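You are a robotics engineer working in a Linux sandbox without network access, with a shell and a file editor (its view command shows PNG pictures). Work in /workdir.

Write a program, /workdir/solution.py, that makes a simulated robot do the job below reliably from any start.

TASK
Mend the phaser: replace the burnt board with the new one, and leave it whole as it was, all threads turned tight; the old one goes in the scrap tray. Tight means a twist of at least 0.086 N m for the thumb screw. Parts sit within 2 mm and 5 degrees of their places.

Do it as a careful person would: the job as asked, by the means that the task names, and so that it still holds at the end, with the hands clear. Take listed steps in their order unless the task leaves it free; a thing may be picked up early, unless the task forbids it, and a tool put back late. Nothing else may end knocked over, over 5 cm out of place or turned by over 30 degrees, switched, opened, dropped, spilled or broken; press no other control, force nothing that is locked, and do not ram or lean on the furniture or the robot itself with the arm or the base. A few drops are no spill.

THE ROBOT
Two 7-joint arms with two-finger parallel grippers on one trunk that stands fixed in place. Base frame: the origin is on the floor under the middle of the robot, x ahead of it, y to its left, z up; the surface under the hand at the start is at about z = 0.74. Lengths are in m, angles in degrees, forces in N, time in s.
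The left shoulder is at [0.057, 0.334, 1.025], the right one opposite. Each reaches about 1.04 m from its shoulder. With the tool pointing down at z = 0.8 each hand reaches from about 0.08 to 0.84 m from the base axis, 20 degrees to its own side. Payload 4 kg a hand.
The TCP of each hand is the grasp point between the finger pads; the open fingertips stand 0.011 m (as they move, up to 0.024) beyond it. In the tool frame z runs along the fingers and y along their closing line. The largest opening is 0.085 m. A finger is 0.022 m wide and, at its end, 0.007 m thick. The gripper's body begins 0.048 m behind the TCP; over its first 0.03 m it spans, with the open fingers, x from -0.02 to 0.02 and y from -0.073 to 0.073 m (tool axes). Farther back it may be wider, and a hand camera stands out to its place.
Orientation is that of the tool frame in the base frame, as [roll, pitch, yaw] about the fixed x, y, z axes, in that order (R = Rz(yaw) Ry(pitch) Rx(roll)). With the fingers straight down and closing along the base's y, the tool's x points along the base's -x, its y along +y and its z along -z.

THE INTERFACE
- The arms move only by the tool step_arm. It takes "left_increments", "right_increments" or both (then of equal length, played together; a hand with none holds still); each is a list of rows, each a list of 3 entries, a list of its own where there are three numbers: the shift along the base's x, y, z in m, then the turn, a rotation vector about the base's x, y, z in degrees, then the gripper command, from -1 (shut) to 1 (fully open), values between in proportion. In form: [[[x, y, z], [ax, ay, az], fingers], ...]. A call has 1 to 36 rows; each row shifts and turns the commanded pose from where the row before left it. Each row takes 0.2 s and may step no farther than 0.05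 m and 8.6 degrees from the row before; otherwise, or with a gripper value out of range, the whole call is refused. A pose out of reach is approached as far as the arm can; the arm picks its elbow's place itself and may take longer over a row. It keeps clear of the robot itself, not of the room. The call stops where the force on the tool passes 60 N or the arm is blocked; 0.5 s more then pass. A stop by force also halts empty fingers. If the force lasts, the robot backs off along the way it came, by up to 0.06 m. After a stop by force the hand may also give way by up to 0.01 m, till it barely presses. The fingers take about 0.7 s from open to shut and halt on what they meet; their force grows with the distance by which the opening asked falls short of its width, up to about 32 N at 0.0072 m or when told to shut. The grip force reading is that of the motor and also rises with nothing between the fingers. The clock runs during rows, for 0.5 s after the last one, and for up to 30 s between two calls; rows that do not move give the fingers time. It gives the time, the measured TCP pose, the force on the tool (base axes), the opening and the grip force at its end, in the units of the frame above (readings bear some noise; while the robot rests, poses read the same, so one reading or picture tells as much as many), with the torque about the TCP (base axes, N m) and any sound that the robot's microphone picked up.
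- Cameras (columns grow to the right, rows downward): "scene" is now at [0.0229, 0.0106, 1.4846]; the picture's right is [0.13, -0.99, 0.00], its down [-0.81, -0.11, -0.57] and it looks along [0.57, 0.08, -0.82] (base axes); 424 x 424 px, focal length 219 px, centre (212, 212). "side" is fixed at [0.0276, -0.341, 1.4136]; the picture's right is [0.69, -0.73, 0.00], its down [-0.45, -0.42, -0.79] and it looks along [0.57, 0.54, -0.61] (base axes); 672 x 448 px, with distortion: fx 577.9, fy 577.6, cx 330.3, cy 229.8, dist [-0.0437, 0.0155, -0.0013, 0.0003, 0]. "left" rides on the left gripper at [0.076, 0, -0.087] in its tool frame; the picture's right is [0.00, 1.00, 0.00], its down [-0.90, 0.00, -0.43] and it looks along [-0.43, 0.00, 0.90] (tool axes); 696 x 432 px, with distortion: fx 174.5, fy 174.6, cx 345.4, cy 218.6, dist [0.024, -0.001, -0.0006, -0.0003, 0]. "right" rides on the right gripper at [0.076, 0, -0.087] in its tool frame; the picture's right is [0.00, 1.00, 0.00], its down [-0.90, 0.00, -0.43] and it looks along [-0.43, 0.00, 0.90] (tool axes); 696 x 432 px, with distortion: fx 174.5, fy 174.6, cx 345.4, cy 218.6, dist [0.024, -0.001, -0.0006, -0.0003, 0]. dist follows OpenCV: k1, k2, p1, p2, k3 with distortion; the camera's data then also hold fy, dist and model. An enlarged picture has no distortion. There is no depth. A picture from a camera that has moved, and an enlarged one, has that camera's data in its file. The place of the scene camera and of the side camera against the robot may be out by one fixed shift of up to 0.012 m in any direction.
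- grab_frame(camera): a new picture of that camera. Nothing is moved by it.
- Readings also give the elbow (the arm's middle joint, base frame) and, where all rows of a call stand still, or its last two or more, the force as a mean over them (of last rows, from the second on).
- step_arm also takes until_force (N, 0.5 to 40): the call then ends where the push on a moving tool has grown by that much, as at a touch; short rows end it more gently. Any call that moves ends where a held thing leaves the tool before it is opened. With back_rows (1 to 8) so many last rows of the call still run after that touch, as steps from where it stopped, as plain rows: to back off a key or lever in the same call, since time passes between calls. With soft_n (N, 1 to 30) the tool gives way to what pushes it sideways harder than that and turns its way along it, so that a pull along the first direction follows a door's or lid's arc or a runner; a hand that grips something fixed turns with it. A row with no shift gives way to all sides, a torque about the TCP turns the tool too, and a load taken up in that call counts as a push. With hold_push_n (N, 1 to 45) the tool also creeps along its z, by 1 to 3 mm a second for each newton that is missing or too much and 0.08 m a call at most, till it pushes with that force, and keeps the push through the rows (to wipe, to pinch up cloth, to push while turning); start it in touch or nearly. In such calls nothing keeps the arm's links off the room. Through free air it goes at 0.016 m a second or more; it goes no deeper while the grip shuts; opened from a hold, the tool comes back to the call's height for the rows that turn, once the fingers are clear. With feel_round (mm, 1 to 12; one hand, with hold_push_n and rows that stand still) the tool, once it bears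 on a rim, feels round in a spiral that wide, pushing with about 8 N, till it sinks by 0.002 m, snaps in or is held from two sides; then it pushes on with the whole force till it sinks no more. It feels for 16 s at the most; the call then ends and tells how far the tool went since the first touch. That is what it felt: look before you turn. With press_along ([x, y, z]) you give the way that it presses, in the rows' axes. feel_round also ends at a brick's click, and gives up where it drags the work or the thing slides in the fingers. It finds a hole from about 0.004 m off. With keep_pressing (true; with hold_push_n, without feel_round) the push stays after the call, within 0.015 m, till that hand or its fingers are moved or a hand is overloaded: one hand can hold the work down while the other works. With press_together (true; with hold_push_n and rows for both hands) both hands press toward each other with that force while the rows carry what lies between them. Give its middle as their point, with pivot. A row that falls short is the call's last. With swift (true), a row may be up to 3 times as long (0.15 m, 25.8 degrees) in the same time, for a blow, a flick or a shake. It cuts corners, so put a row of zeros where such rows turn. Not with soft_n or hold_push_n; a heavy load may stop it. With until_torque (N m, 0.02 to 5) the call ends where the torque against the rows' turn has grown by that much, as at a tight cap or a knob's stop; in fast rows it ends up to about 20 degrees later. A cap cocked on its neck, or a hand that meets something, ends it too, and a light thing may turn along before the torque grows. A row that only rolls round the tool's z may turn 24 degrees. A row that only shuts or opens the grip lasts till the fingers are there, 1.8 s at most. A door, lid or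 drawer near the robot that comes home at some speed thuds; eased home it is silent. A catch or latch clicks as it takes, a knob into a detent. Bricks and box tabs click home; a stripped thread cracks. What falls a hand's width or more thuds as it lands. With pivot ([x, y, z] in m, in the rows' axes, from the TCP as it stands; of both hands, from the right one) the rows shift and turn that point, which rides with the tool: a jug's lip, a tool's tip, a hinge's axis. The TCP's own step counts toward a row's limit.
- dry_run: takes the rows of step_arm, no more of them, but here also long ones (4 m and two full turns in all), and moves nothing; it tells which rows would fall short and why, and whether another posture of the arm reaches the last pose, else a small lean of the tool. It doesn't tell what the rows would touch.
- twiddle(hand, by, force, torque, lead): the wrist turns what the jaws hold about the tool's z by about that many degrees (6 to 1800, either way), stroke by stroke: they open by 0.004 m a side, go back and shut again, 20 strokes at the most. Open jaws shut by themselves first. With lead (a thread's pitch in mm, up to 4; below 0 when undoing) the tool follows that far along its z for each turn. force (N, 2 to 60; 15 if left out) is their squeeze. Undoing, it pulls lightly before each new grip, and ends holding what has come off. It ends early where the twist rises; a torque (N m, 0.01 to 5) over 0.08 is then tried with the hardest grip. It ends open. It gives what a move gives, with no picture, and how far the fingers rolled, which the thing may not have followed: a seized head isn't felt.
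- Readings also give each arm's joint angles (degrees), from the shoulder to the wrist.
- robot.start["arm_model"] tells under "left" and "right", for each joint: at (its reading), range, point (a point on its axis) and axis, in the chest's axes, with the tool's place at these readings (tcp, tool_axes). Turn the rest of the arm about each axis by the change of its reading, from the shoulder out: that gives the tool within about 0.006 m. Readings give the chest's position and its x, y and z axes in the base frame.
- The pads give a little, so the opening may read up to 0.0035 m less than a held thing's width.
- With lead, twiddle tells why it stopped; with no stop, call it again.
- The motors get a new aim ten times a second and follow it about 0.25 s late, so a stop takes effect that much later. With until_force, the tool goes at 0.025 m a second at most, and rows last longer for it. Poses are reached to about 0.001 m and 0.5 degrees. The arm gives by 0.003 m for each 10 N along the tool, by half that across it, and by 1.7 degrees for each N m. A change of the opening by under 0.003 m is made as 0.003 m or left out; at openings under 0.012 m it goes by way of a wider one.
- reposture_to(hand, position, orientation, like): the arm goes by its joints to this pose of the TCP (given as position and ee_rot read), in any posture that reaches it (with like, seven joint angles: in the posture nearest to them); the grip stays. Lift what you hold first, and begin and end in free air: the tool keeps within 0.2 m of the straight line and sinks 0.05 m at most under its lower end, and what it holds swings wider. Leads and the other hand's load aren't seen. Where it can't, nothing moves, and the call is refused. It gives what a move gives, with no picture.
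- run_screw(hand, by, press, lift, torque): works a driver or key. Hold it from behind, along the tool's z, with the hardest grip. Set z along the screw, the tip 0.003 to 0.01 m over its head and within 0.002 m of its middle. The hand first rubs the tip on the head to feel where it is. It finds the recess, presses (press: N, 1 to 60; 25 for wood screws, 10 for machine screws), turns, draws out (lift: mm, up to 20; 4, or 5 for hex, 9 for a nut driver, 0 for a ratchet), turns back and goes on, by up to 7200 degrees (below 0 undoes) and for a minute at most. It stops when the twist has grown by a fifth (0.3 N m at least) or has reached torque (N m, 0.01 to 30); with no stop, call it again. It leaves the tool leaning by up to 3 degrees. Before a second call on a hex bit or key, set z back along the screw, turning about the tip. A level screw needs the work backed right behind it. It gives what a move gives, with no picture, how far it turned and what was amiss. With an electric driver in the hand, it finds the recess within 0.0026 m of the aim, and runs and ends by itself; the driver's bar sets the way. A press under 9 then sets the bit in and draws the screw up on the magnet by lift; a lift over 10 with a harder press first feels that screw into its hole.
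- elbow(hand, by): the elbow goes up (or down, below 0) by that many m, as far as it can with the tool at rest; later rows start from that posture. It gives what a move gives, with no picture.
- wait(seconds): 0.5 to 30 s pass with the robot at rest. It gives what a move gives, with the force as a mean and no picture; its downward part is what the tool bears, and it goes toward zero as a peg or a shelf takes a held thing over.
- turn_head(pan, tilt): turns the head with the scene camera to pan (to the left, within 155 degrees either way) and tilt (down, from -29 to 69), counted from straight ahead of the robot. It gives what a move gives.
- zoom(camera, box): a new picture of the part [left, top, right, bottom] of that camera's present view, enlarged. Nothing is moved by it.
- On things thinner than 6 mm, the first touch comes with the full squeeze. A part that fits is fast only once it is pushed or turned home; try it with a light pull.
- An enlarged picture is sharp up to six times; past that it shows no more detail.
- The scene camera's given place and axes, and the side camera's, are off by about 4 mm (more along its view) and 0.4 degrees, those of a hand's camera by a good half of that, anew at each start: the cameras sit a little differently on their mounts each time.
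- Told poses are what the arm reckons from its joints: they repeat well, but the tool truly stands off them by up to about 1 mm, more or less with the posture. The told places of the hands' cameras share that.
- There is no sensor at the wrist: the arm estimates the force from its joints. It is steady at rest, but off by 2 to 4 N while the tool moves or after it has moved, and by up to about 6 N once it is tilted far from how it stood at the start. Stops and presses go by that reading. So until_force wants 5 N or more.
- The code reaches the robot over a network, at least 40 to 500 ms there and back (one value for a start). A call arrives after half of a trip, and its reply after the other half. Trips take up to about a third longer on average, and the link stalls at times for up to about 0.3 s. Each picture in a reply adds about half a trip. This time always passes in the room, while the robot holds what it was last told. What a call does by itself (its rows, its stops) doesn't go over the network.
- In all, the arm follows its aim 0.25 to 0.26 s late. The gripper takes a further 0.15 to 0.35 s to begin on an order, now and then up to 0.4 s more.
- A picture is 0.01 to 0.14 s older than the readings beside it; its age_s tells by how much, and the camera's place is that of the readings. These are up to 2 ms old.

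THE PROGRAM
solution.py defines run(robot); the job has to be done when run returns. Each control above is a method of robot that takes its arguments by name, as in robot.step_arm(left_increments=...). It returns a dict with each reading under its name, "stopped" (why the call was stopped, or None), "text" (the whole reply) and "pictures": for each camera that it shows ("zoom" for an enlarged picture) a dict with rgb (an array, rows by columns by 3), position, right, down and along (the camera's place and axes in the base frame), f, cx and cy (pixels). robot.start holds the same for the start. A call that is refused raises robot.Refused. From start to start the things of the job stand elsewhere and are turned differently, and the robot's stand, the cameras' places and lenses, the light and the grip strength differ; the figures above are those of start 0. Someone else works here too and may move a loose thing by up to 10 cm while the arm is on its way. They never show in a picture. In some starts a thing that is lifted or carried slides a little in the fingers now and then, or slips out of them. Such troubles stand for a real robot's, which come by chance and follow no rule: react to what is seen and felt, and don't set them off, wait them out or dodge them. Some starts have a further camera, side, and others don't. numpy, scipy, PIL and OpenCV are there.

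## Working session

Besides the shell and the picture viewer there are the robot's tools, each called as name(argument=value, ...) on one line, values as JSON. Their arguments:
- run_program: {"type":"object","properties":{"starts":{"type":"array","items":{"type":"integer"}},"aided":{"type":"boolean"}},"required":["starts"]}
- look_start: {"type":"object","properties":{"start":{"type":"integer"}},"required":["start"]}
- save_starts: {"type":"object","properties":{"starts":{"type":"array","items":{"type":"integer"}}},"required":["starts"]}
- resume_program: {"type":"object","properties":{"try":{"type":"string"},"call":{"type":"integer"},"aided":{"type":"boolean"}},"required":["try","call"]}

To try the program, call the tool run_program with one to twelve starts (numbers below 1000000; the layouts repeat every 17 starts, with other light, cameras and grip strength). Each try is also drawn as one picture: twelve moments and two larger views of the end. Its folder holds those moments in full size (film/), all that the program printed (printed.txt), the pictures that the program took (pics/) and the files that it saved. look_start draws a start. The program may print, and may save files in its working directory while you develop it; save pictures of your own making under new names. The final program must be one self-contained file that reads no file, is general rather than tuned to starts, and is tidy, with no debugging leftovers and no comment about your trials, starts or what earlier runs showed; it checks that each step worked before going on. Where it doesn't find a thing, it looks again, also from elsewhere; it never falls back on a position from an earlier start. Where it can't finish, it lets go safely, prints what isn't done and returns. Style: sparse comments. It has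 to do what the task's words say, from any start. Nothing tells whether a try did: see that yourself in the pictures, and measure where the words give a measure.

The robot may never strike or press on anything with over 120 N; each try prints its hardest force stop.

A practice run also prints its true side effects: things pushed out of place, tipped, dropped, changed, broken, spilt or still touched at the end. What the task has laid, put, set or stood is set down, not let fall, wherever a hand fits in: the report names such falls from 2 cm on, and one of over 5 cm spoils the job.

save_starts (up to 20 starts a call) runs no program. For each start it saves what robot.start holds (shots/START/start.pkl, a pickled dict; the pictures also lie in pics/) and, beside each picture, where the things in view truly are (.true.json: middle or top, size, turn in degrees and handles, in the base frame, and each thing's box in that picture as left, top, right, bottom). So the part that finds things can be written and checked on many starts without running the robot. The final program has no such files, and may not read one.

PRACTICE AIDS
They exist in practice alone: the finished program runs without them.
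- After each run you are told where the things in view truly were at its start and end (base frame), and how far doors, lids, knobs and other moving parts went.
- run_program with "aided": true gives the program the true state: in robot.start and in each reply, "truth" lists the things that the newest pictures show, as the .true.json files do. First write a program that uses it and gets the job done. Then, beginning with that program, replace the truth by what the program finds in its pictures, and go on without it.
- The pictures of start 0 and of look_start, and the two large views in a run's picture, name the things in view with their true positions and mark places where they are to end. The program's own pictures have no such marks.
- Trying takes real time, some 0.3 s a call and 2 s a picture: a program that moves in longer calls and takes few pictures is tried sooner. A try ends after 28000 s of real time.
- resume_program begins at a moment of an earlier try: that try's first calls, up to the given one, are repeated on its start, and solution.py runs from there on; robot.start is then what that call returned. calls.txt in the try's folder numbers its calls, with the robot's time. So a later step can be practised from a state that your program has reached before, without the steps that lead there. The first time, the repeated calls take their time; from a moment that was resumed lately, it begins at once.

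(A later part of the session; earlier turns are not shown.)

```bash
cd /workdir && wc -l src/*.py && cat dev/build.py && cat src/d_job.py
```

```text
   62 src/a_head.py
  220 src/b_see.py
  232 src/b_things.py
  197 src/c_hand.py
  688 src/d_job.py
 1399 total
# build.py [final] | [resume RUN STEP] [stop N] [extra FILE]
import sys,pickle,glob
a=sys.argv[1:]; s=''.join(open(f'/workdir/src/{f}.py').read() for f in ('a_head','b_see','b_things','c_hand','d_job'))
if 'final' not in a:
    s+=open('/workdir/dev/trace.py').read()
    if 'resume' in a:
        i=a.index('resume'); d=glob.glob('/workdir/runs/'+a[i+1]+'*')[0]; r=pickle.load(open(d+'/saved.pkl','rb'))[int(a[i+2])]
        s+='RESUME = %r\n'%r; print('resume',d.split('/')[-1],'call',r['calls'])
    if 'stop' in a: s+='STOP = %s\n'%a[a.index('stop')+1]
    if 'extra' in a: s+=open(a[a.index('extra')+1]).read()
open('/workdir/solution.py','w').write(s); compile(s,'solution.py','exec')


PACE, STROKE = 0.035, 270.0
SEARCH = [np.zeros(2)] + [turned(angle) @ [radius, 0] for radius in (0.001, 0.002) for angle in (0, 180, 90, 270)]
TORQUE, SEATED = 0.15, 0.001
GRIPPED_PUSH, BARE_PUSH, BRACING = 19, 30, (14, 19, 24)


class Job:
    def __init__(self, robot):
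        self.robot = robot
        self.right, self.left = self.hands = Hand(robot, 'right'), Hand(robot, 'left')
        self.pedal = None
        self.seen = {}
        self.parked = set()

    # Moving about

    def other(self, hand):
        return self.left if hand is self.right else self.right

    def park(self, hand):
        if np.linalg.norm(hand.aim - hand.home) > 0.01:
            if hand.aim[2] < RIM + 0.04:
                hand.move(at(hand.aim, RIM + 0.04))
            hand.roll(0)
            hand.move(hand.home, 0, (0, 0), step=0.045)
        hand.untwist()

    def travel(self, hand, goal, yaw=None, lean=None, hang=0.0, radius=0.05):
        """Cross the table low, rising only over the pedal, and stop above a goal."""
        self.park(self.other(hand))
        start, yaw0, lean0 = hand.aim.copy(), hand.yaw, hand.lean
        yaw, lean = yaw0 if yaw is None else yaw, lean0 if lean is None else np.asarray(lean, float)
        count = int(np.ceil(max(np.linalg.norm(goal - start) / PACE, (abs(yaw - yaw0) + np.linalg.norm(lean - lean0)) / 8, 1)))
        t = np.linspace(0, 1, count + 1)[:, None]
        path = start + t * (goal - start)
        local = np.abs((path[:, :2] - self.pedal.xy) @ turned(self.pedal.yaw)) - [0.05, 0.08]
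        floor = hang + np.where(np.linalg.norm(np.maximum(local, 0), axis=1) < radius, RIM + 0.022, TABLE + 0.04)
        gaps = np.linalg.norm(path[:, None, :2] - path[None, :, :2], axis=-1)
        path[:, 2] = np.maximum(path[:, 2], (floor - np.maximum(gaps - PACE, 0)).max(1))
        rows = hand.rows(path[0], step=0.01) if path[0, 2] > start[2] + 0.001 else []
        for point, share in zip(path[1:], t[1:, 0]):
            rows += hand.rows(point, yaw0 + share * (yaw - yaw0), lean0 + share * (lean - lean0), step=0.045, turn=8.4)
        hand.go(rows)

    def hover(self, hand, point, yaw=0.0):
        if abs(yaw - hand.yaw) > 40:
            hand.move(at(hand.aim, max(hand.aim[2], TABLE + 0.06)))
            hand.roll(yaw)
        self.travel(hand, point, yaw, hand.lean_for(point))

    def nearer(self, *points):
        """The hand that reaches all of these points with the least lean."""
        return min(self.hands, key=lambda hand: max(np.linalg.norm(hand.lean_for(point)) for point in points))

    # Looking

    def overview(self, point=(0.55, 0.0), half=0.42):
        """An enlarged picture from the head, with both arms out of its way."""
        for hand in self.hands:
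            self.park(hand)
        self.robot.turn_head(pan=bearing(point), tilt=50)
        wide = View(self.robot.grab_frame(camera='scene')['pictures']['scene'])
        return View(self.robot.zoom(camera='scene', box=wide.box(at(point, TABLE), half))['pictures']['zoom'])

    def find(self, thing, guess, within=0.45):
        """Search from the head, then with it turned, then from the hands."""
        def views():
            yield self.overview()
            yield self.overview(guess.xy, 0.25)
            for side in (1, -1):
                yield self.overview((0.55, 0.25 * side), 0.3)
            for hand in self.hands:
                hand.move([0.45, 0.12 * hand.sign, 1.03])
                yield hand.look(at(guess.xy, TABLE), 0.4)
                self.park(hand)

        for view in views():
            pose = spot(view, thing, guess, within)
            if pose and (self.pedal is None or pose.xy[0] < self.pedal.xy[0] + 0.19):
                self.seen[thing.name] = pose
                return pose
        raise Stuck(f"the {thing.name} can't be found")

    def locate(self, hand, thing, guess=None):
        """Hover over a thing and measure it, following it if it has been moved."""
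        guess = guess or self.seen[thing.name]
        for attempt in range(6):
            aside = turned(120 * attempt) @ [-0.025, 0] * (attempt > 1)
            self.hover(hand, at(guess.xy + aside, guess.z + 0.07))
            view = hand.look(guess.point(), thing.half)
            pose = measure(view, thing, guess)
            if pose and thing is NEW_BOARD:
                pose = long_end(view, pose)
            if pose and apart(pose.xy, guess.xy) < 0.02:
                self.seen[thing.name] = pose
                return pose
            guess = pose or spot(hand.look(), thing, guess, 0.14) or self.find(thing, guess)
        raise Stuck(f"the {thing.name} can't be made out")

    def both_sides(self, hand, pose, half, attempt):
        """Two views of a place from opposite sides."""
        hand.grip(0.085)
        self.hover(hand, at(pose.xy, PLATE_ON + 0.075 + 0.008 * attempt))
        views = []
        for yaw in (hand.sign * (180 - 10 * attempt), 0):
            hand.roll(yaw)
            views.append(hand.look(pose.point(), half))
        return views

    def sight(self, hand, thing):
        """The rough pose of a thing that may lie askew and at any height."""
        guess = self.seen[thing.name]
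        for attempt in range(4):
            pose = triangulate(self.both_sides(hand, guess._replace(z=TABLE + 0.03), 0.16, attempt), thing, guess)
            if pose and apart(pose.xy, guess.xy) < 0.03:
                self.seen[thing.name] = pose
                return pose
            guess = pose or self.find(thing, guess._replace(z=thing.down))
        raise Stuck(f"the {thing.name} can't be made out")

    def calibrate(self, hand):
        """Learn from the closed pedal where the hand's camera and fingertips truly are."""
        guess = self.pedal._replace(z=PLATE_ON)
        for attempt in range(4):
            views = self.both_sides(hand, guess, 0.085, attempt)
            poses, shares = zip(*(fit(view, CLOSED, spot(view, PEDAL, guess, 0.04) or guess, 0.003, 2, 0.008) for view in views))
            if min(shares) > 0.4 and abs(poses[0].z - poses[1].z) < 0.004:
                hand.camera_shift += camera_error(views, CLOSED, poses, PLATE_ON)
                pedal = self.locate(hand, PEDAL, guess)
                hand.height_error = np.clip(self.probe(hand, pedal.point(z=BY_PAD.top)), -0.0025, 0.0025)
                return pedal._replace(z=RIM)
        raise Stuck("the pedal can't be made out")

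    def probe(self, hand, point, push=0):
        """Feel for a point with the shut fingers, and push on it if asked; tells how far above it they were stopped."""
        hand.grip(0)
        self.hover(hand, point + 0.012 * UP)
        if hand.touch(point[2] - 0.006) and push:
            hand.press(push, point[2] - 0.004)
            hand.ease()
        height = hand.pos[2] - 0.008 * np.sin(np.radians(np.linalg.norm(hand.lean))) - point[2]
        hand.move(hand.aim + 0.012 * UP)
        return height - hand.height_error

    def see_case(self, hand):
        """Measure the open pedal from above."""
        for attempt in range(3):
            self.hover(hand, self.pedal.point(0.012 * attempt, SOCKETS_AT / 2, 0.07))
            view = hand.look(self.pedal.point(), 0.08)
            pose, share = fit(view, CASE, self.pedal, 0.004, 3, 0.003)
            if share > 0.45:
                view.position[2] += RIM - pose.z
                self.pedal = pose._replace(z=RIM)
                return view
        raise Stuck("the open pedal can't be made out")

    def free_spot(self, hands, radius, ahead=0.0):
        """The bare piece of table nearest to the pedal, at least so far in front of it, that these hands reach."""
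        plan = Plan(self.overview(), self.pedal.xy, 0.45, TABLE, 0.004)
        distance = np.linalg.norm(plan.grid[..., :2] - self.pedal.xy, axis=-1)
        before = plan.grid[..., 0] < self.pedal.xy[0] - ahead
        colour = np.dstack([plan.warm / 0.09, plan.yellow / 0.09, plan.light / 0.45])
        table = np.median(colour[plan.seen & before & (distance > 0.1) & (distance < 0.2)], axis=0)
        bare = plan.seen & (np.abs(colour - table).max(-1) < 1) & (np.abs(plan.light - cv2.medianBlur(plan.light, 5)) < 0.15)
        room = cv2.distanceTransform(np.pad(bare, 1).astype(np.uint8), cv2.DIST_L2, 5)[1:-1, 1:-1] * plan.cell
        fits = before & (room > radius + 0.025)
        for point in plan.grid[fits][np.argsort(distance[fits])]:
            if point[0] > 0.3 and all(hand.reaches(point + 0.1 * UP) for hand in hands):
                return point[:2]
        raise Stuck('there is no free place on the table')

    # Handling

    def pick(self, hand, thing, pose, yaw, lean):
        """Grip a thing that has just been measured; tells whether it is held."""
        grasp, loose = thing.grasp, pose.z == thing.down
        hand.grip(grasp.opening)
        hand.roll(yaw)
        hand.move(pose.point(z=grasp.grip + 0.022), yaw, lean)
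        hand.touch(pose.z + grasp.grip, 8, 0.004)
        low = hand.pos[2] < pose.z + grasp.grip + 0.004
        if low and (not loose or measure_near(hand.look(pose.point(), thing.half), thing, pose)):
            hand.settle(pose.point(z=grasp.grip))
            if hand.clasp(thing, pose):
                return True
        hand.move(pose.point(z=grasp.grip + 0.03))
        return False

    def pick_for(self, hand, thing, seat):
        """Pick a thing off the table in such a way that this hand can also seat it; tells whether it is held."""
        pose, ways = self.locate(hand, thing), []
        for flip, angle in product((0, 180), np.arange(-12, 12.1, 0.5)):
            start, end = hand.yaw_for(pose.yaw + flip), hand.yaw_for(seat.yaw + flip)
            if None not in (start, end):
                first, last = angle * turned(start)[:, 1], angle * turned(end)[:, 1]
                if hand.reaches(pose.point(z=0.05), first) and hand.reaches(at(seat.xy, RIM + 0.036), last):
                    ways.append((abs(angle) + abs(start) / 400 + abs(end) / 200, start, first))
        if ways:
            return self.pick(hand, thing, pose, *min(ways, key=lambda way: way[0])[1:])
        return self.lay_out(thing)

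    def lay_out(self, thing):
        """Move a thing that lies askew or awkwardly far off to a free place on the table."""
        place = self.free_spot(self.hands, thing.grasp.radius)
        in_case = thing is not PLATE and apart(self.seen[thing.name].xy, self.pedal.xy) < 0.03
        hand = self.right if in_case else self.nearer(self.seen[thing.name].point(z=0.05))
        pose = self.sight(hand, thing)
        lean = hand.lean_for(pose.point(z=0.03), turned(pose.yaw)[:, 1] if thing is PLATE else None)
        yaw = pose.yaw if thing is PLATE else self.pedal.yaw if in_case or not lean.any() else bearing(lean) - 90
        hand.grip(thing.grasp.opening + 0.008)
        self.hover(hand, at(pose.xy, RIM + 0.05), hand.yaw_for(yaw, 180))
        hand.move(pose.point(z=thing.grasp.top + 0.015), lean=lean)
        hand.touch(TABLE + 0.004)
        hand.move(hand.aim + 0.002 * UP)
        if hand.clasp(thing, pose._replace(z=hand.pos[2] - thing.grasp.grip)):
            if in_case and hand.pos[2] < RIM:
                self.unplug()
            self.set_down(hand, Pose(place, thing.down, pose.yaw), 0.025)
        return False

    def carry(self, hand, pose, above):
        grasp = hand.held.thing.grasp
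        goal, yaw, lean = hand.grip_for(pose)
        self.travel(hand, goal + above * UP, yaw, lean, grasp.grip + grasp.hang, grasp.radius)
        if hand.aim[2] > goal[2] + above + 0.002:
            hand.move(goal + above * UP, step=0.01)

    def carry_to(self, hand, holder, y, z, above):
        """Carry the held thing over a place in the block or the tray, following that if it has been moved."""
        for attempt in range(6):
            guess = self.seen[holder.name]
            self.carry(hand, guess.moved(0, y, z)._replace(yaw=0), above + 0.01 * attempt)
            pose = measure(hand.look(guess.point(), holder.half), holder, guess)
            self.seen[holder.name] = pose or spot(hand.look(), holder, guess, 0.14) or self.find(holder, guess)
            if pose and apart(pose.xy, guess.xy) < 0.02:
                return pose.moved(0, y, z)._replace(yaw=0)
        raise Stuck(f"the {holder.name} can't be made out")

    def check_grip(self, hand):
        """See where the held thing sits in the fingers now; tells whether it could be seen."""
        thing = hand.held.thing
        pose = measure_near(hand.look(hand.carried().point(), thing.half), thing, hand.carried())
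        if pose:
            hand.hold(thing, pose)
        return pose is not None

    def insert(self, hand, pose, depth, slack):
        """Lower the held part into its seat, trying round about if it catches; tells whether it got there."""
        goal, yaw, lean = hand.grip_for(pose)
        hand.move(goal + (depth + 0.004) * UP, yaw, lean, step=0.01)
        for offset in SEARCH:
            hand.settle(goal + at(offset, depth + 0.002))
            if not hand.touch(goal[2] - 0.008):
                break
            if hand.pos[2] < goal[2] + slack:
                return True
            hand.move(at(hand.aim, goal[2] + depth + 0.003))
        return False

    def plug_in(self, hand, seat):
        """Ease the held board's plugs into the sockets' mouths and push; tells whether they went in."""
        goal, yaw, lean = hand.grip_for(seat)
        hand.move(goal + 0.012 * UP, yaw, lean, step=0.01)
        for offset in SEARCH[:5]:
            hand.settle(goal + at(offset, 0.009))
            hand.move(goal + at(offset, 0.0035), step=0.001)
            hand.wiggle()
            hand.press(GRIPPED_PUSH, goal[2] + 0.002)
            hand.ease()
            if hand.pos[2] < goal[2] + 0.003:
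                return True
            hand.move(goal + at(offset, 0.01), step=0.003)
        return False

    def release(self, hand, thing):
        hand.grip(thing.grasp.opening)
        hand.move(hand.aim + 0.025 * UP)

    def set_down(self, hand, pose, above=0.012):
        """Carry the held thing to a place and let go of it where it stands."""
        thing = hand.held.thing
        self.carry(hand, pose, above)
< truncated lines 303-375 >
...     return self.nearer(self.pedal.point(0, side * SCREW_AT, 0.025))

    def seat(self, side):
        return self.pedal.moved(0, side * SCREW_AT)._replace(z=PLATE_ON, yaw=0)

    def berth(self, side):
        return self.seen[BLOCK.name].moved(0, side * PARKED_AT)._replace(yaw=0)

    def see_head(self, hand, guess, lean):
        """Measure a standing screw from just above it, or give None."""
        hand.grip(BY_HEAD.opening)
        hand.roll(0)
        for ahead, above in ((0, 0.036), (0.008, 0.04), (0.004, 0.05)):
            self.travel(hand, guess.point(ahead, 0, above), 0, lean)
            screw = measure_head(hand.look(guess.point(z=0.012), 0.04), guess)
            if screw:
                return screw
        return None

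    def strokes(self, hand, count, way):
        """Spin a loose screw, clockwise from above if way is 1, following its thread."""
        ends = sorted((0, hand.sign * STROKE), reverse=way > 0)
        for _ in range(count):
            rows = hand.grip_row(BY_HEAD.opening) + hand.roll_rows(ends[0]) + [hand.row()] + hand.grip_row(0)
            hand.go(rows + hand.roll_rows(ends[1], -way * PITCH * STROKE / 360))

    def undo_screw(self, side, loose=False):
        if side in self.parked:
            return True
        hand, seat = self.screw_hand(side), self.seat(side).moved(z=loose * THREAD)
        lean = hand.lean_for(seat.point(z=0.02))
        screw = self.see_head(hand, seat, lean)
        if not screw or not self.pick(hand, SCREW, screw, 0, lean):
            return False
        hand.held = None
        self.strokes(hand, 0 if loose else 8, -1)
        if not any('come off' in hand.twiddle(by=-720, lead=-PITCH * 1000) for _ in range(4)):
            raise Stuck("a thumb screw doesn't come out")
        hand.grip(0)
        freed = Pose(hand.pos[:2], hand.pos[2] - BY_HEAD.grip, hand.yaw)
        hand.hold(SCREW, measure_head(hand.look(freed.point(), SCREW.half), freed) or freed)
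        hand.move(hand.aim + 0.012 * UP, step=0.004)
        hand.roll(0)
        self.park_screw(hand, side)
        return True

    def park_screw(self, hand, side):
        """Stand the held screw in its hole in the block."""
        for _ in range(3):
            hole = self.carry_to(hand, BLOCK, side * PARKED_AT, 0, 0.045)
            self.check_grip(hand)
            if self.insert(hand, hole, SHANK, SHANK / 2):
                self.parked.add(side)
                return self.release(hand, SCREW)
        raise Stuck("a thumb screw doesn't go into the block")

    def start_screw(self, hand, side):
        """Take a screw from the block and stand it on its thread; gives the hole's pose, or None."""
        seat = self.seat(side)
        lean = hand.lean_for(seat.point(z=0.023))
        self.locate(hand, BLOCK)
        screw = self.see_head(hand, self.berth(side), lean)
        if not screw or not self.pick(hand, SCREW, screw, 0, lean):
            return None
        self.parked.remove(side)
        self.carry(hand, seat, 0.03)
        hole, share = fit(hand.look(seat.point(z=0.015), 0.04), HOLE, seat, 0.003, 0)
        hole = hole if share > 0.5 else seat
        if self.check_grip(hand) and self.insert(hand, hole.moved(z=THREAD), SHANK - THREAD, 0.0023):
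            return hole
        return self.park_screw(hand, side)

    def tighten(self, hand, hole):
        """Turn a screw until its twist has halted the fingers at once twice running, since one stop may be noise."""
        halts = 0
        for _ in range(9):
            reached = 'torque asked' in hand.twiddle(by=720, lead=PITCH * 1000, torque=TORQUE)
            halts = halts + 1 if reached and abs(hand.reply['fingers rolled']) < 12 else 0
            if halts == 2:
                return
            hand.grip(BY_HEAD.opening)
            hand.settle(hole.point(z=BY_HEAD.grip))
        raise Stuck("a thumb screw doesn't tighten")

    def fit_screw(self, side):
        hand = self.screw_hand(side)
        hole = self.start_screw(hand, side)
        if not hole:
            return False
        hand.grip(BY_HEAD.opening)
        hand.move(lean=hand.lean_for(hole.point(z=0.02)))
        hand.settle(hole.point(z=THREAD + BY_HEAD.grip))
        self.strokes(hand, 7, 1)
        self.tighten(hand, hole)
        self.release(hand, SCREW)
        if self.probe(hand, hole.point(z=HEAD_TOP)) < SEATED:
            return True
        self.patiently(self.undo_screw, side)
        return False

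    def retrieve_screw(self, side):
        """Bring a screw that has slipped out of the fingers to the block, unless it has fallen into its hole there."""
        hand = self.screw_hand(side)
        if self.see_head(hand, self.berth(side), hand.lean_for(self.berth(side).point(z=0.04))):
            self.parked.add(side)
        if self.undo_screw(side, loose=True):
            return True
        hand = self.nearer(at(self.seen[SCREW.name].xy, RIM), self.berth(side).point())
        place = Pose(self.free_spot([hand], 0.07, 0.13), TABLE + 0.009, 90 * hand.sign)
        for _ in range(8):
            view, screw, tilt = self.see_fallen(hand, self.berth(-side) if -side in self.parked else self.seat(-side))
            if apart(screw.xy, place.xy) > 0.03 or tilt > 90 or (tilt and abs(wrap(screw.yaw - place.yaw)) > 25):
                self.lay_screw(hand, clear_grip(view, screw, tilt), screw, tilt, place)
            elif self.raise_screw(hand, screw, tilt):
                self.park_screw(hand, side)
                return True
        raise Stuck("a dropped thumb screw can't be picked up")

    def see_fallen(self, hand, other):
        """Look straight down all round where a screw was last seen; gives the view, the screw's pose and its tilt."""
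        for offset in sorted(product(0.06 * np.arange(-2, 3), repeat=2), key=np.linalg.norm):
            screw = self.seen[SCREW.name].moved(*offset)
            for least in (9, 12):
                above, yaw = at(np.minimum(screw.xy, self.pedal.xy + [0.1, 1]), RIM + 0.03), 90 * hand.sign
                self.hover(hand, above - at(attitude(yaw, hand.lean_for(above)).apply(CAMERA), 0), yaw)
                view = hand.look(at(above, TABLE), 0.1)
                score, screw, tilt = measure_fallen(view, above[:2], other.point(z=HEAD_MIDDLE))
                if score < least:
                    break
            else:
                self.seen[SCREW.name] = screw
                return view, screw, tilt
        raise Stuck("a dropped thumb screw can't be found")

    def lay_screw(self, hand, grip, screw, tilt, place):
        """Move a fallen screw to a free place, and tip it on its side there if it stands on its head."""
        hand.grip(0.03)
        self.hover(hand, at(grip.xy, RIM + 0.03), hand.yaw_for(grip.yaw, 180))
        hand.move(grip.point(z=0.025))
        hand.touch(TABLE)
        hand.move(hand.aim + 0.0015 * UP)
        hand.grip(0)
        if 0.014 < hand.width < 0.026:
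            hand.hold(SCREW, Pose(screw.xy, hand.pos[2] + 0.007, screw.yaw if tilt % 180 else hand.yaw))
            self.carry(hand, place, 0.02)
            hand.move(lean=(-65 * hand.sign * (tilt == 180), 0))
            hand.touch(TABLE)
            self.seen[SCREW.name] = place
        hand.grip(0.03)
        hand.move(hand.aim + 0.03 * UP)

    def raise_screw(self, hand, screw, tilt):
        """Grip a screw on the table, aslant if it is lying, and swing it upright; tells whether it is held."""
        out, up = np.sin(np.radians(tilt)), np.cos(np.radians(tilt))
        base = screw.moved(-HEAD_MIDDLE * out)._replace(z=TABLE + max(0.0085 - 0.007 * up, SHANK * up))
        grip, slant = base.point(0.004 * out, 0, 0.002), min(tilt, 30)
        hand.grip(BY_HEAD.opening)
        self.hover(hand, grip + 0.04 * UP, hand.yaw_for(screw.yaw))
        hand.move(grip + 0.02 * UP, lean=(tilt - slant) * turned(screw.yaw)[:, 1])
        hand.touch(grip[2])
        held = hand.clasp(SCREW, base)
        hand.move(hand.aim + 0.04 * UP)
        hand.move(yaw=0, lean=(0, -slant))
        return held

    # The plate

    def take_plate_off(self):
        if PLATE.name in self.seen:
            return True
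        hand = self.nearer(self.pedal.point(z=0.04))
        place = Pose(self.free_spot([hand], BY_PAD.radius), PLATE_DOWN, self.pedal.yaw)
        hand.grip(0.085)
        plate = self.locate(hand, PEDAL)
        if not self.pick(hand, PLATE, plate, plate.yaw, hand.lean_for(plate.point(z=0.026), turned(plate.yaw)[:, 1])):
            return False
        self.set_down(hand, place)
        return True

    def put_plate_on(self):
        hand = self.nearer(self.seen[PLATE.name].point(z=0.05), self.pedal.point(z=0.04))
        hand.grip(0.085)
        self.see_case(hand)
        seat = self.pedal._replace(z=PLATE_ON)
        if not self.pick_for(hand, PLATE, seat):
            return False
        self.carry(hand, seat, 0.012)
        if not (self.check_grip(hand) and self.insert(hand, seat, 0.0025, 0.0012)):
            return self.put_back(hand)
        self.release(hand, PLATE)
        height = self.probe(hand, seat.point(z=BY_PAD.top))
        hand.grip(0.085)
        plate = self.locate(hand, PEDAL, seat)
        if height < SEATED and apart(plate.xy, seat.xy) < 0.004 and abs(plate.yaw - seat.yaw) < 3:
            self.pedal = plate._replace(z=RIM)
            return True
        del self.seen[PLATE.name]
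        self.patiently(self.take_plate_off)
        return False

    # The boards

    def brace(self):
        """Take the pedal's end by its walls with the left hand, coming in low."""
        hand, grip = self.left, self.pedal.point(0, 0.03, -0.009)
        hand.opening = 0.085
        hand.move(self.pedal.point(0, 0.12, 0.06), self.pedal.yaw + 90, -60 * turned(self.pedal.yaw)[:, 0], step=0.04)
        hand.move(grip, step=0.015)
        hand.grip(0)
        return abs(hand.width - 0.058) < 0.006

    def unbrace(self):
        hand = self.left
        hand.ease()
        hand.grip(0.085)
        hand.sync()
        hand.move(self.pedal.point(0, 0.12, 0.06))
        hand.move(hand.home, 0, (0, 0), step=0.045)

    def unplug(self):
        """Pull out the board that the right hand grips, while the left one holds the pedal down in its jig."""
        hand, start = self.right, self.right.aim.copy()
        try:
            if not self.brace():
                raise Stuck("the pedal can't be held down")
            for force in BRACING:
                self.left.press(force, RIM - 0.013)
                hand.move(start + 0.016 * UP, step=0.002)
                popped = 'heard: pop' in hand.reply['text']
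                case, share = fit(hand.look(self.pedal.point(), 0.08), CASE, self.pedal, 0.004, 3, 0.003)
                if popped or (share > 0.45 and apart(case.xy, self.pedal.xy) < 0.003 and case.z < RIM + 0.004):
                    return
                hand.move(start, step=0.002)
        finally:
            self.unbrace()
        raise Stuck("a board doesn't come out of its sockets")

    def pull_burnt_board(self, hand):
        view = self.see_case(hand)
        seats = [self.pedal.moved(0, way * SOCKETS_AT, BOARD_IN - RIM) for way in (1, -1)]
        board = max(seats, key=lambda seat: fit(view, BOARD, seat, 0.001, 0)[1])
        if self.pick(hand, BURNT_BOARD, board, board.yaw, hand.lean_for(board.point(z=0.05), turned(board.yaw)[:, 1])):
            self.unplug()

    def scrap_burnt_board(self):
        hand = self.right
        hand.grip(0.085)
        if BURNT_BOARD.name in self.seen:
            self.pick_for(hand, BURNT_BOARD, self.pedal)
        else:
            self.pull_burnt_board(hand)
        if not hand.held:
            return False
        place = self.carry_to(hand, TRAY, 0, BY_CAP.hang, 0.04)
        self.set_down(hand, place)
        hand.grip(0.085)
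        if not spot(hand.look(place.point(), 0.08), SCRAP, place, 0.05):
            raise Lost(BURNT_BOARD, place)
        return True

    def see_sockets(self, hand):
        """The pose that a board takes in the empty sockets, with y toward the long one."""
        view = self.see_case(hand)
        for case in (self.pedal, self.pedal._replace(yaw=self.pedal.yaw + 180)):
            if fit(view, SOCKETS, case, 0.001, 0)[1] > 0.45:
                return case.moved(0, SOCKETS_AT, BOARD_IN - RIM)
        return None

    def fit_new_board(self):
        hand = self.nearer(self.seen[NEW_BOARD.name].point(z=0.05), self.pedal.point(z=0.036))
        hand.grip(0.05)
        seat = self.see_sockets(hand)
        if not seat or not self.pick_for(hand, NEW_BOARD, seat):
            return False
        self.carry(hand, seat, 0.035)
        if not (self.check_grip(hand) and self.plug_in(hand, seat)):
            return self.put_back(hand)
        self.release(hand, NEW_BOARD)
        cap = seat.point(z=BY_CAP.top)
        hand = min((hand, *self.hands), key=lambda hand: np.linalg.norm(hand.lean_for(cap + 0.012 * UP)))
        for _ in range(2):
            self.probe(hand, cap, BARE_PUSH)
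            if self.probe(hand, cap) < SEATED:
                return True
        raise Lost(NEW_BOARD, seat)

    # The whole job

    def look_round(self):
        for hand in self.hands:
            hand.untwist()
        self.pedal = self.find(PEDAL._replace(spot=spot_pedals), Pose(np.array([0.4, 0.0]), PLATE_ON, 0))._replace(z=RIM)
        view = self.overview()
        for thing in (BLOCK, TRAY, NEW_BOARD):
            guess = self.pedal._replace(z=thing.down)
            self.seen[thing.name] = spot(view, thing, guess, 0.45) or self.find(thing, guess)
        for hand in (self.left, self.right):
            self.pedal = self.calibrate(hand)
        return True

    def steps(self):
        return [('finding the parts', self.look_round),
                ('undoing the right screw', self.undo_screw, -1),
                ('undoing the left screw', self.undo_screw, 1),
                ('taking the plate off', self.take_plate_off),
                ('scrapping the burnt board', self.scrap_burnt_board),
                ('fitting the new board', self.fit_new_board),
                ('putting the plate on', self.put_plate_on),
                ('tightening the left screw', self.fit_screw, 1),
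                ('tightening the right screw', self.fit_screw, -1)]

    def withdraw(self):
        """Set down whatever is held, and take both hands clear."""
        for hand in self.hands:
            with suppress(Stuck, Lost, self.robot.Refused):
                if hand.held:
                    hand.touch(TABLE)
            with suppress(Stuck, self.robot.Refused):
                hand.grip(min(hand.width + 0.012, 0.085))
                self.park(hand)


def run(robot):
    job = Job(robot)
    steps = job.steps()
    try:
        while steps:
            job.patiently(*steps[0][1:])
            del steps[0]
    except Exception as trouble:
        print(f'Stopped: {trouble}. Not done: {", ".join(step[0] for step in steps)}.')
    job.withdraw()
```

```bash
cd /workdir && cat src/a_head.py src/c_hand.py
```

```text
"""Mend the phaser: open it, swap the burnt board for the new one, close it and tighten both thumb screws."""
from collections import namedtuple
from contextlib import suppress
from itertools import product

import cv2
import numpy as np
from scipy.optimize import least_squares
from scipy.spatial.transform import Rotation as Rot

TABLE = 0.74
UP = np.array([0.0, 0.0, 1.0])
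DOWN = Rot.from_euler('xyz', [180, 0, 180], degrees=True)
TIP = 0.024     # from the TCP out to the fingertips
WRIST = 0.3335  # from the fingertips back to the wrist's centre
CAMERA = np.array([0.0757, 0, -0.0872 - TIP])  # from the fingertips, in tool axes
REACH = 0.726   # from the shoulder to the wrist's centre, with the elbow still bent
POSTURE = np.array([-70, 25, -90, 105, 25, 85, 155])  # joint angles at rest, with the elbow up and out


class Stuck(Exception):
    """The job can't go on."""


class Lost(Exception):
    """A thing has left the fingers or isn't where it was put. Carries the thing and its last pose."""


class Pose(namedtuple('Pose', 'xy z yaw')):
    """Where a thing stands. At yaw 0 its long side runs along y."""

    def point(self, x=0.0, y=0.0, z=0.0):
        return at(self.xy + turned(self.yaw) @ [x, y], self.z + z)

    def moved(self, x=0.0, y=0.0, z=0.0):
        return Pose(self.point(x, y)[:2], self.z + z, self.yaw)


def turned(yaw):
    c, s = np.cos(np.radians(yaw)), np.sin(np.radians(yaw))
    return np.array([[c, -s], [s, c]])


def wrap(angle, period=360.0):
    return (angle + period / 2) % period - period / 2


def bearing(vector):
    return float(np.degrees(np.arctan2(vector[1], vector[0])))


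def at(xy, z):
    return np.array([xy[0], xy[1], z])


def apart(a, b):
    return float(np.linalg.norm(np.asarray(a)[:2] - np.asarray(b)[:2]))


def attitude(yaw, lean=(0, 0)):
    """The tool pointing down, turned by yaw, then leant by a level rotation vector."""
    return Rot.from_rotvec([lean[0], lean[1], 0], degrees=True) * Rot.from_euler('z', yaw, degrees=True) * DOWN


Held = namedtuple('Held', 'thing offset yaw')


class Hand:
    """One arm. Its positions are those of the point between the fingertips."""

    def __init__(self, robot, side):
        self.robot, self.side = robot, side
        self.sign = 1 if side == 'left' else -1
        self.shoulder = np.array([0.06, 0.335 * self.sign, 1.025])
        self.home = np.array([0.36, 0.36 * self.sign, 1.03])
        self.camera_shift, self.height_error = np.zeros(3), 0.0
        self.held = None
        self.read(robot.wait(seconds=0.5))
        self.opening = self.width
        self.sync()
        self.wide = View(robot.grab_frame(camera=side)['pictures'][side])
        self.camera_axes = self.rot.inv().apply(self.wide.axes)
        self.camera_offset = self.pos + self.rot.apply(CAMERA) - self.wide.position

    def read(self, reply):
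        self.reply = reply
        self.rot = Rot.from_euler('xyz', reply[self.side + '_ee_rot'], degrees=True)
        self.pos = reply[self.side + '_position'] + TIP * self.rot.apply(UP)
        self.width, self.force = reply[self.side + '_width'], np.array(reply[self.side + '_wrist_force'])
        return reply

    def sync(self):
        """Take the measured pose for the commanded one."""
        self.aim, self.aim_rot = self.pos.copy(), self.rot
        along = self.rot.apply(UP)
        tilt = np.cross(-UP, along)[:2]
        self.lean = tilt * np.degrees(np.arctan2(np.linalg.norm(tilt), -along[2])) / max(np.linalg.norm(tilt), 1e-9)
        upright = Rot.from_rotvec([*-self.lean, 0], degrees=True) * self.rot * DOWN.inv()
        about = self.sign * (140 - self.reply[self.side + '_joint angles'][6])
        self.yaw = about + wrap(upright.as_rotvec(degrees=True)[2] - about)

    def yaw_for(self, yaw, period=360.0):
        """The smallest equivalent of a yaw that the wrist can roll to, or None."""
        options = [y for y in wrap(yaw, period) + period * np.arange(-2, 3) if -15 <= y * self.sign <= 280]
        return min(options, key=abs, default=None)

    def reaches(self, point, lean=(0, 0)):
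        return np.linalg.norm(point - WRIST * attitude(0, lean).apply(UP) - self.shoulder) <= REACH

    def lean_for(self, point, axis=None):
        """The least lean, about a given level axis or the best one, that brings a point within reach."""
        away = (point - self.shoulder)[:2]
        best = np.array([away[1], -away[0]]) / np.linalg.norm(away)
        axis = best if axis is None else axis * np.copysign(1, axis @ best)
        return next((angle * axis for angle in np.arange(0, 45, 0.25) if self.reaches(point, angle * axis)), 45 * axis)

    def row(self, point=None, rot=None):
        """The row that takes the commanded pose there."""
        point, rot = self.aim if point is None else point, self.aim_rot if rot is None else rot
        turn = np.round((rot * self.aim_rot.inv()).as_rotvec(degrees=True), 1)
        rot = Rot.from_rotvec(turn, degrees=True) * self.aim_rot
        swing = TIP * (rot.apply(UP) - self.aim_rot.apply(UP))
        shift = np.round(point - self.aim - swing, 4)
        self.aim, self.aim_rot = self.aim + shift + swing, rot
        return [shift.tolist(), turn.tolist(), float(np.clip(self.opening / 0.0425 - 1, -1, 1))]

    def rows(self, point=None, yaw=None, lean=None, step=0.03, turn=8.0):
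        start, yaw0, lean0 = self.aim.copy(), self.yaw, self.lean
        point = start if point is None else np.asarray(point, float)
        self.yaw = yaw0 if yaw is None else yaw
        self.lean = lean0 if lean is None else np.asarray(lean, float)
        angle = abs(self.yaw - yaw0) + np.linalg.norm(self.lean - lean0)
        count = max(1, int(np.ceil(max(np.linalg.norm(point - start) / step, angle / turn))))
        return [self.row(start + t * (point - start), attitude(yaw0 + t * (self.yaw - yaw0), lean0 + t * (self.lean - lean0)))
                for t in np.arange(1, count + 1) / count]

    def roll_rows(self, yaw, rise=0.0):
        """Quick rows that only roll about the tool's z."""
        count = max(1, int(np.ceil(abs(yaw - self.yaw) / 23.5)))
        turn, self.yaw = Rot.from_euler('z', (self.yaw - yaw) / count, degrees=True), yaw
        return [self.row(point, self.aim_rot * turn) for point in np.linspace(self.aim, self.aim + rise * UP, count + 1)[1:]]

    def grip_row(self, opening):
        self.opening = opening
        return [self.row()]

    def play(self, rows, **options):
        """Run rows; tells whether they were stopped."""
        for first in range(0, len(rows), 36):
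            stopped = self.read(self.robot.step_arm(**{self.side + '_increments': rows[first:first + 36]}, **options))['stopped']
            if stopped or 'out of reach' in self.reply['text']:
                self.sync()
            if self.held and (self.width < 0.008 or f'({self.side} hand): the held thing left' in (stopped or '')):
                lost, self.held = Lost(self.held.thing, self.carried()), None
                raise lost
            if stopped:
                return True
        return False

    def go(self, rows):
        """Run rows to their end. An empty hand may be halted as it lifts off something, and then goes on."""
        goal = self.aim.copy(), self.yaw, self.lean
        if self.play(rows + [self.row()]):
            if 'left the tool' not in self.reply['stopped']:
                raise Stuck(f'the {self.side} arm was stopped ({self.reply["stopped"]})')
            self.move(*goal, step=0.01)

    def move(self, point=None, yaw=None, lean=None, step=0.03):
        self.go(self.rows(point, yaw, lean, step))

    def untwist(self):
        """If the arm has wound itself toward its joints' ends, take it home by its joints."""
        if np.abs(self.reply[self.side + '_joint angles'] - POSTURE).max() > 100:
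            with suppress(self.robot.Refused):
                self.read(self.robot.reposture_to(hand=self.side, position=(self.home + TIP * UP).tolist(),
                                                  orientation=[180, 0, 180], like=POSTURE.tolist()))
                self.sync()

    def roll(self, yaw):
        if abs(yaw - self.yaw) > 1:
            self.go(self.roll_rows(yaw))

    def grip(self, opening):
        if opening > 0:
            self.held = None
        self.play(self.grip_row(opening))

    def settle(self, point):
        """Go to a point and trim off what the arm misses it by."""
        self.move(point, step=0.01)
        for _ in range(3):
            if apart(self.pos, point) < 0.0003:
                break
            self.aim[:2] += 0.7 * (self.pos - self.aim)[:2]
            self.move(point)

    def touch(self, z, force=6, step=0.002):
        """Go down to a height; tells whether something was met first. One stop may be noise, so it takes two."""
        met = all(self.play(self.rows(at(self.aim, z), step=step), until_force=force) for _ in range(2))
        if self.pos[2] > self.aim[2] + 0.0012:
            met = True
            self.move(at(self.aim, self.pos[2]))
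        return met

    def press(self, force, floor):
        """Bear down with a force, or till a floor is reached. The bending arm also pushes sideways:
        give way to that, and steer against any skid."""
        start = self.pos.copy()
        for _ in range(15):
            if self.force[2] > force or self.pos[2] < floor:
                break
            self.move(self.aim + at(0.0005 * self.force + 0.6 * (start - self.pos), -0.003))

    def ease(self):
        self.move(self.pos, step=0.005)

    def wiggle(self, radius=0.002):
        """Circle out from the commanded place and back."""
        middle = self.aim.copy()
        radii = radius * np.interp(range(24), (-1, 9, 17, 23), (0, 1, 1, 0))
        self.go([self.row(middle + at(turned(45 * k) @ [r, 0], 0)) for k, r in enumerate(radii)])

    def twiddle(self, **options):
        self.read(self.robot.twiddle(hand=self.side, **options))
        self.sync()
        return self.reply['stopped'] or ''

    def hold(self, thing, pose):
        """Note where a gripped thing sits in the fingers."""
        self.held = Held(thing, self.rot.inv().apply(pose.point() - self.pos), pose.yaw - self.yaw)

    def clasp(self, thing, pose):
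        """Shut the fingers on a thing; tells whether they found its width, and opens them again if not."""
        self.grip(0)
        if abs(self.width - thing.grasp.width) < 0.003:
            self.hold(thing, pose)
        else:
            self.grip(thing.grasp.opening)
        return self.held is not None

    def carried(self):
        point = self.pos + self.rot.apply(self.held.offset)
        return Pose(point[:2], point[2], self.yaw + self.held.yaw)

    def grip_for(self, pose):
        """The fingertips' place, yaw and lean that bring the held thing to a pose, as level as it is now."""
        yaw = self.yaw_for(pose.yaw - self.held.yaw)
        yaw = self.yaw + wrap(pose.yaw - self.held.yaw - self.yaw) if yaw is None else yaw
        lean = turned(yaw - self.yaw) @ self.lean
        return pose.point() - attitude(yaw, lean).apply(self.held.offset), yaw, lean

    def look(self, point=None, half=None):
        """A picture from the hand's camera, enlarged round a point if one is given."""
        if point is None:
            picture = self.robot.grab_frame(camera=self.side)['pictures'][self.side]
        else:
            self.wide.position, self.wide.axes = self.pos + self.rot.apply(CAMERA), self.rot.apply(self.camera_axes)
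            picture = self.robot.zoom(camera=self.side, box=self.wide.box(point, half))['pictures']['zoom']
        return View(picture, self.camera_offset + self.rot.apply(self.camera_shift), (self.pos - TIP * self.rot.apply(UP), self.rot, self.width))
```

```bash
cd /workdir && sed -n 270,355p src/d_job.py
```

```text
            hand.press(GRIPPED_PUSH, goal[2] + 0.002)
            hand.ease()
            if hand.pos[2] < goal[2] + 0.003:
                return True
            hand.move(goal + at(offset, 0.01), step=0.003)
        return False

    def release(self, hand, thing):
        hand.grip(thing.grasp.opening)
        hand.move(hand.aim + 0.025 * UP)

    def set_down(self, hand, pose, above=0.012):
        """Carry the held thing to a place and let go of it where it stands."""
        thing = hand.held.thing
        self.carry(hand, pose, above)
        hand.touch(hand.grip_for(pose)[0][2] - 0.008)
        self.seen[thing.name] = hand.carried()._replace(z=pose.z)
        self.release(hand, thing)

    def put_back(self, hand):
        """Lay the held thing down where it came from, so that it can be taken afresh."""
        self.set_down(hand, self.seen[hand.held.thing.name])
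        return False

    def drag(self, hand, pose):
        """Draw a thing a little away from the jig with the fingertips, to make room round it."""
        hand.grip(0)
        hand.move(pose.point(z=0.012))
        hand.touch(pose.z - 0.006)
        hand.move(hand.aim + at(turned(bearing(pose.xy - self.pedal.xy)) @ [0.03, 0], -0.001), step=0.005)
        hand.move(hand.aim + 0.03 * UP)
        return False

    def turn_over(self, thing, underside):
        """Lift an upturned thing by its edges, and let the other hand take it by its handle and set it down."""
        giver = self.nearer(self.find(underside, self.seen[thing.name]._replace(z=underside.down), 0.35).point(z=0.05))
        taker, meeting = self.other(giver), at(self.free_spot(self.hands, thing.grasp.radius), TABLE + 0.15)
        giver.grip(0.085)
        pose = self.locate(giver, underside)
        yaw = giver.yaw_for(pose.yaw + 90, 180)
        if not self.pick(giver, underside, pose, yaw, giver.lean_for(pose.point(z=0.02), turned(yaw)[:, 1])):
            return self.drag(giver, pose)
        self.carry(giver, Pose(meeting[:2], underside.down, pose.yaw), 0.03)
        giver.move(meeting, 90 * giver.sign, (-90 * giver.sign, 0))
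        face = meeting + [0, giver.sign * EDGE_GRIP, 0]
        taker.grip(thing.grasp.opening)
        taker.move(face + [0, taker.sign * 0.06, 0], 0, (-90 * taker.sign, 0))
        taker.move(face + [0, taker.sign * thing.grasp.grip, 0], step=0.008)
        keeper = taker if taker.clasp(thing, Pose(face[:2], face[2], 0)) else giver
        idle = self.other(keeper)
        idle.grip(0.075)
        idle.move(idle.aim + [0, idle.sign * 0.1, 0])
        keeper.move(lean=(0, 0))
        self.set_down(keeper, Pose(meeting[:2], keeper.held.thing.down, 180), 0.025)
        return False

    def retrieve(self, thing, underside):
        """Look for a thing that has slipped out of the fingers; tells whether it lies flat on the table."""
        hand = self.nearer(self.seen[thing.name].point(z=0.05))
        try:
            pose = self.sight(hand, thing)
        except Stuck:
            return self.turn_over(thing, underside)
        if pose.z < thing.down + 0.008 and apart(pose.xy, self.seen[TRAY.name].xy) > 0.05:
            with suppress(Stuck):
                return self.locate(hand, thing, pose._replace(z=thing.down))
        return self.lay_out(thing)

    def patiently(self, step, *arguments):
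        """Repeat a step, which looks afresh each time, until it reports success."""
        for _ in range(8):
            try:
                if step(*arguments):
                    return
            except Lost as lost:
                thing, self.seen[thing.name] = lost.args
                if thing is SCREW:
                    self.patiently(self.retrieve_screw, *arguments)
                else:
                    self.patiently(self.retrieve, *SIDES[thing.name])
            for hand in self.hands:
                self.park(hand)
        raise Stuck('it failed time and again')

    # The screws
```

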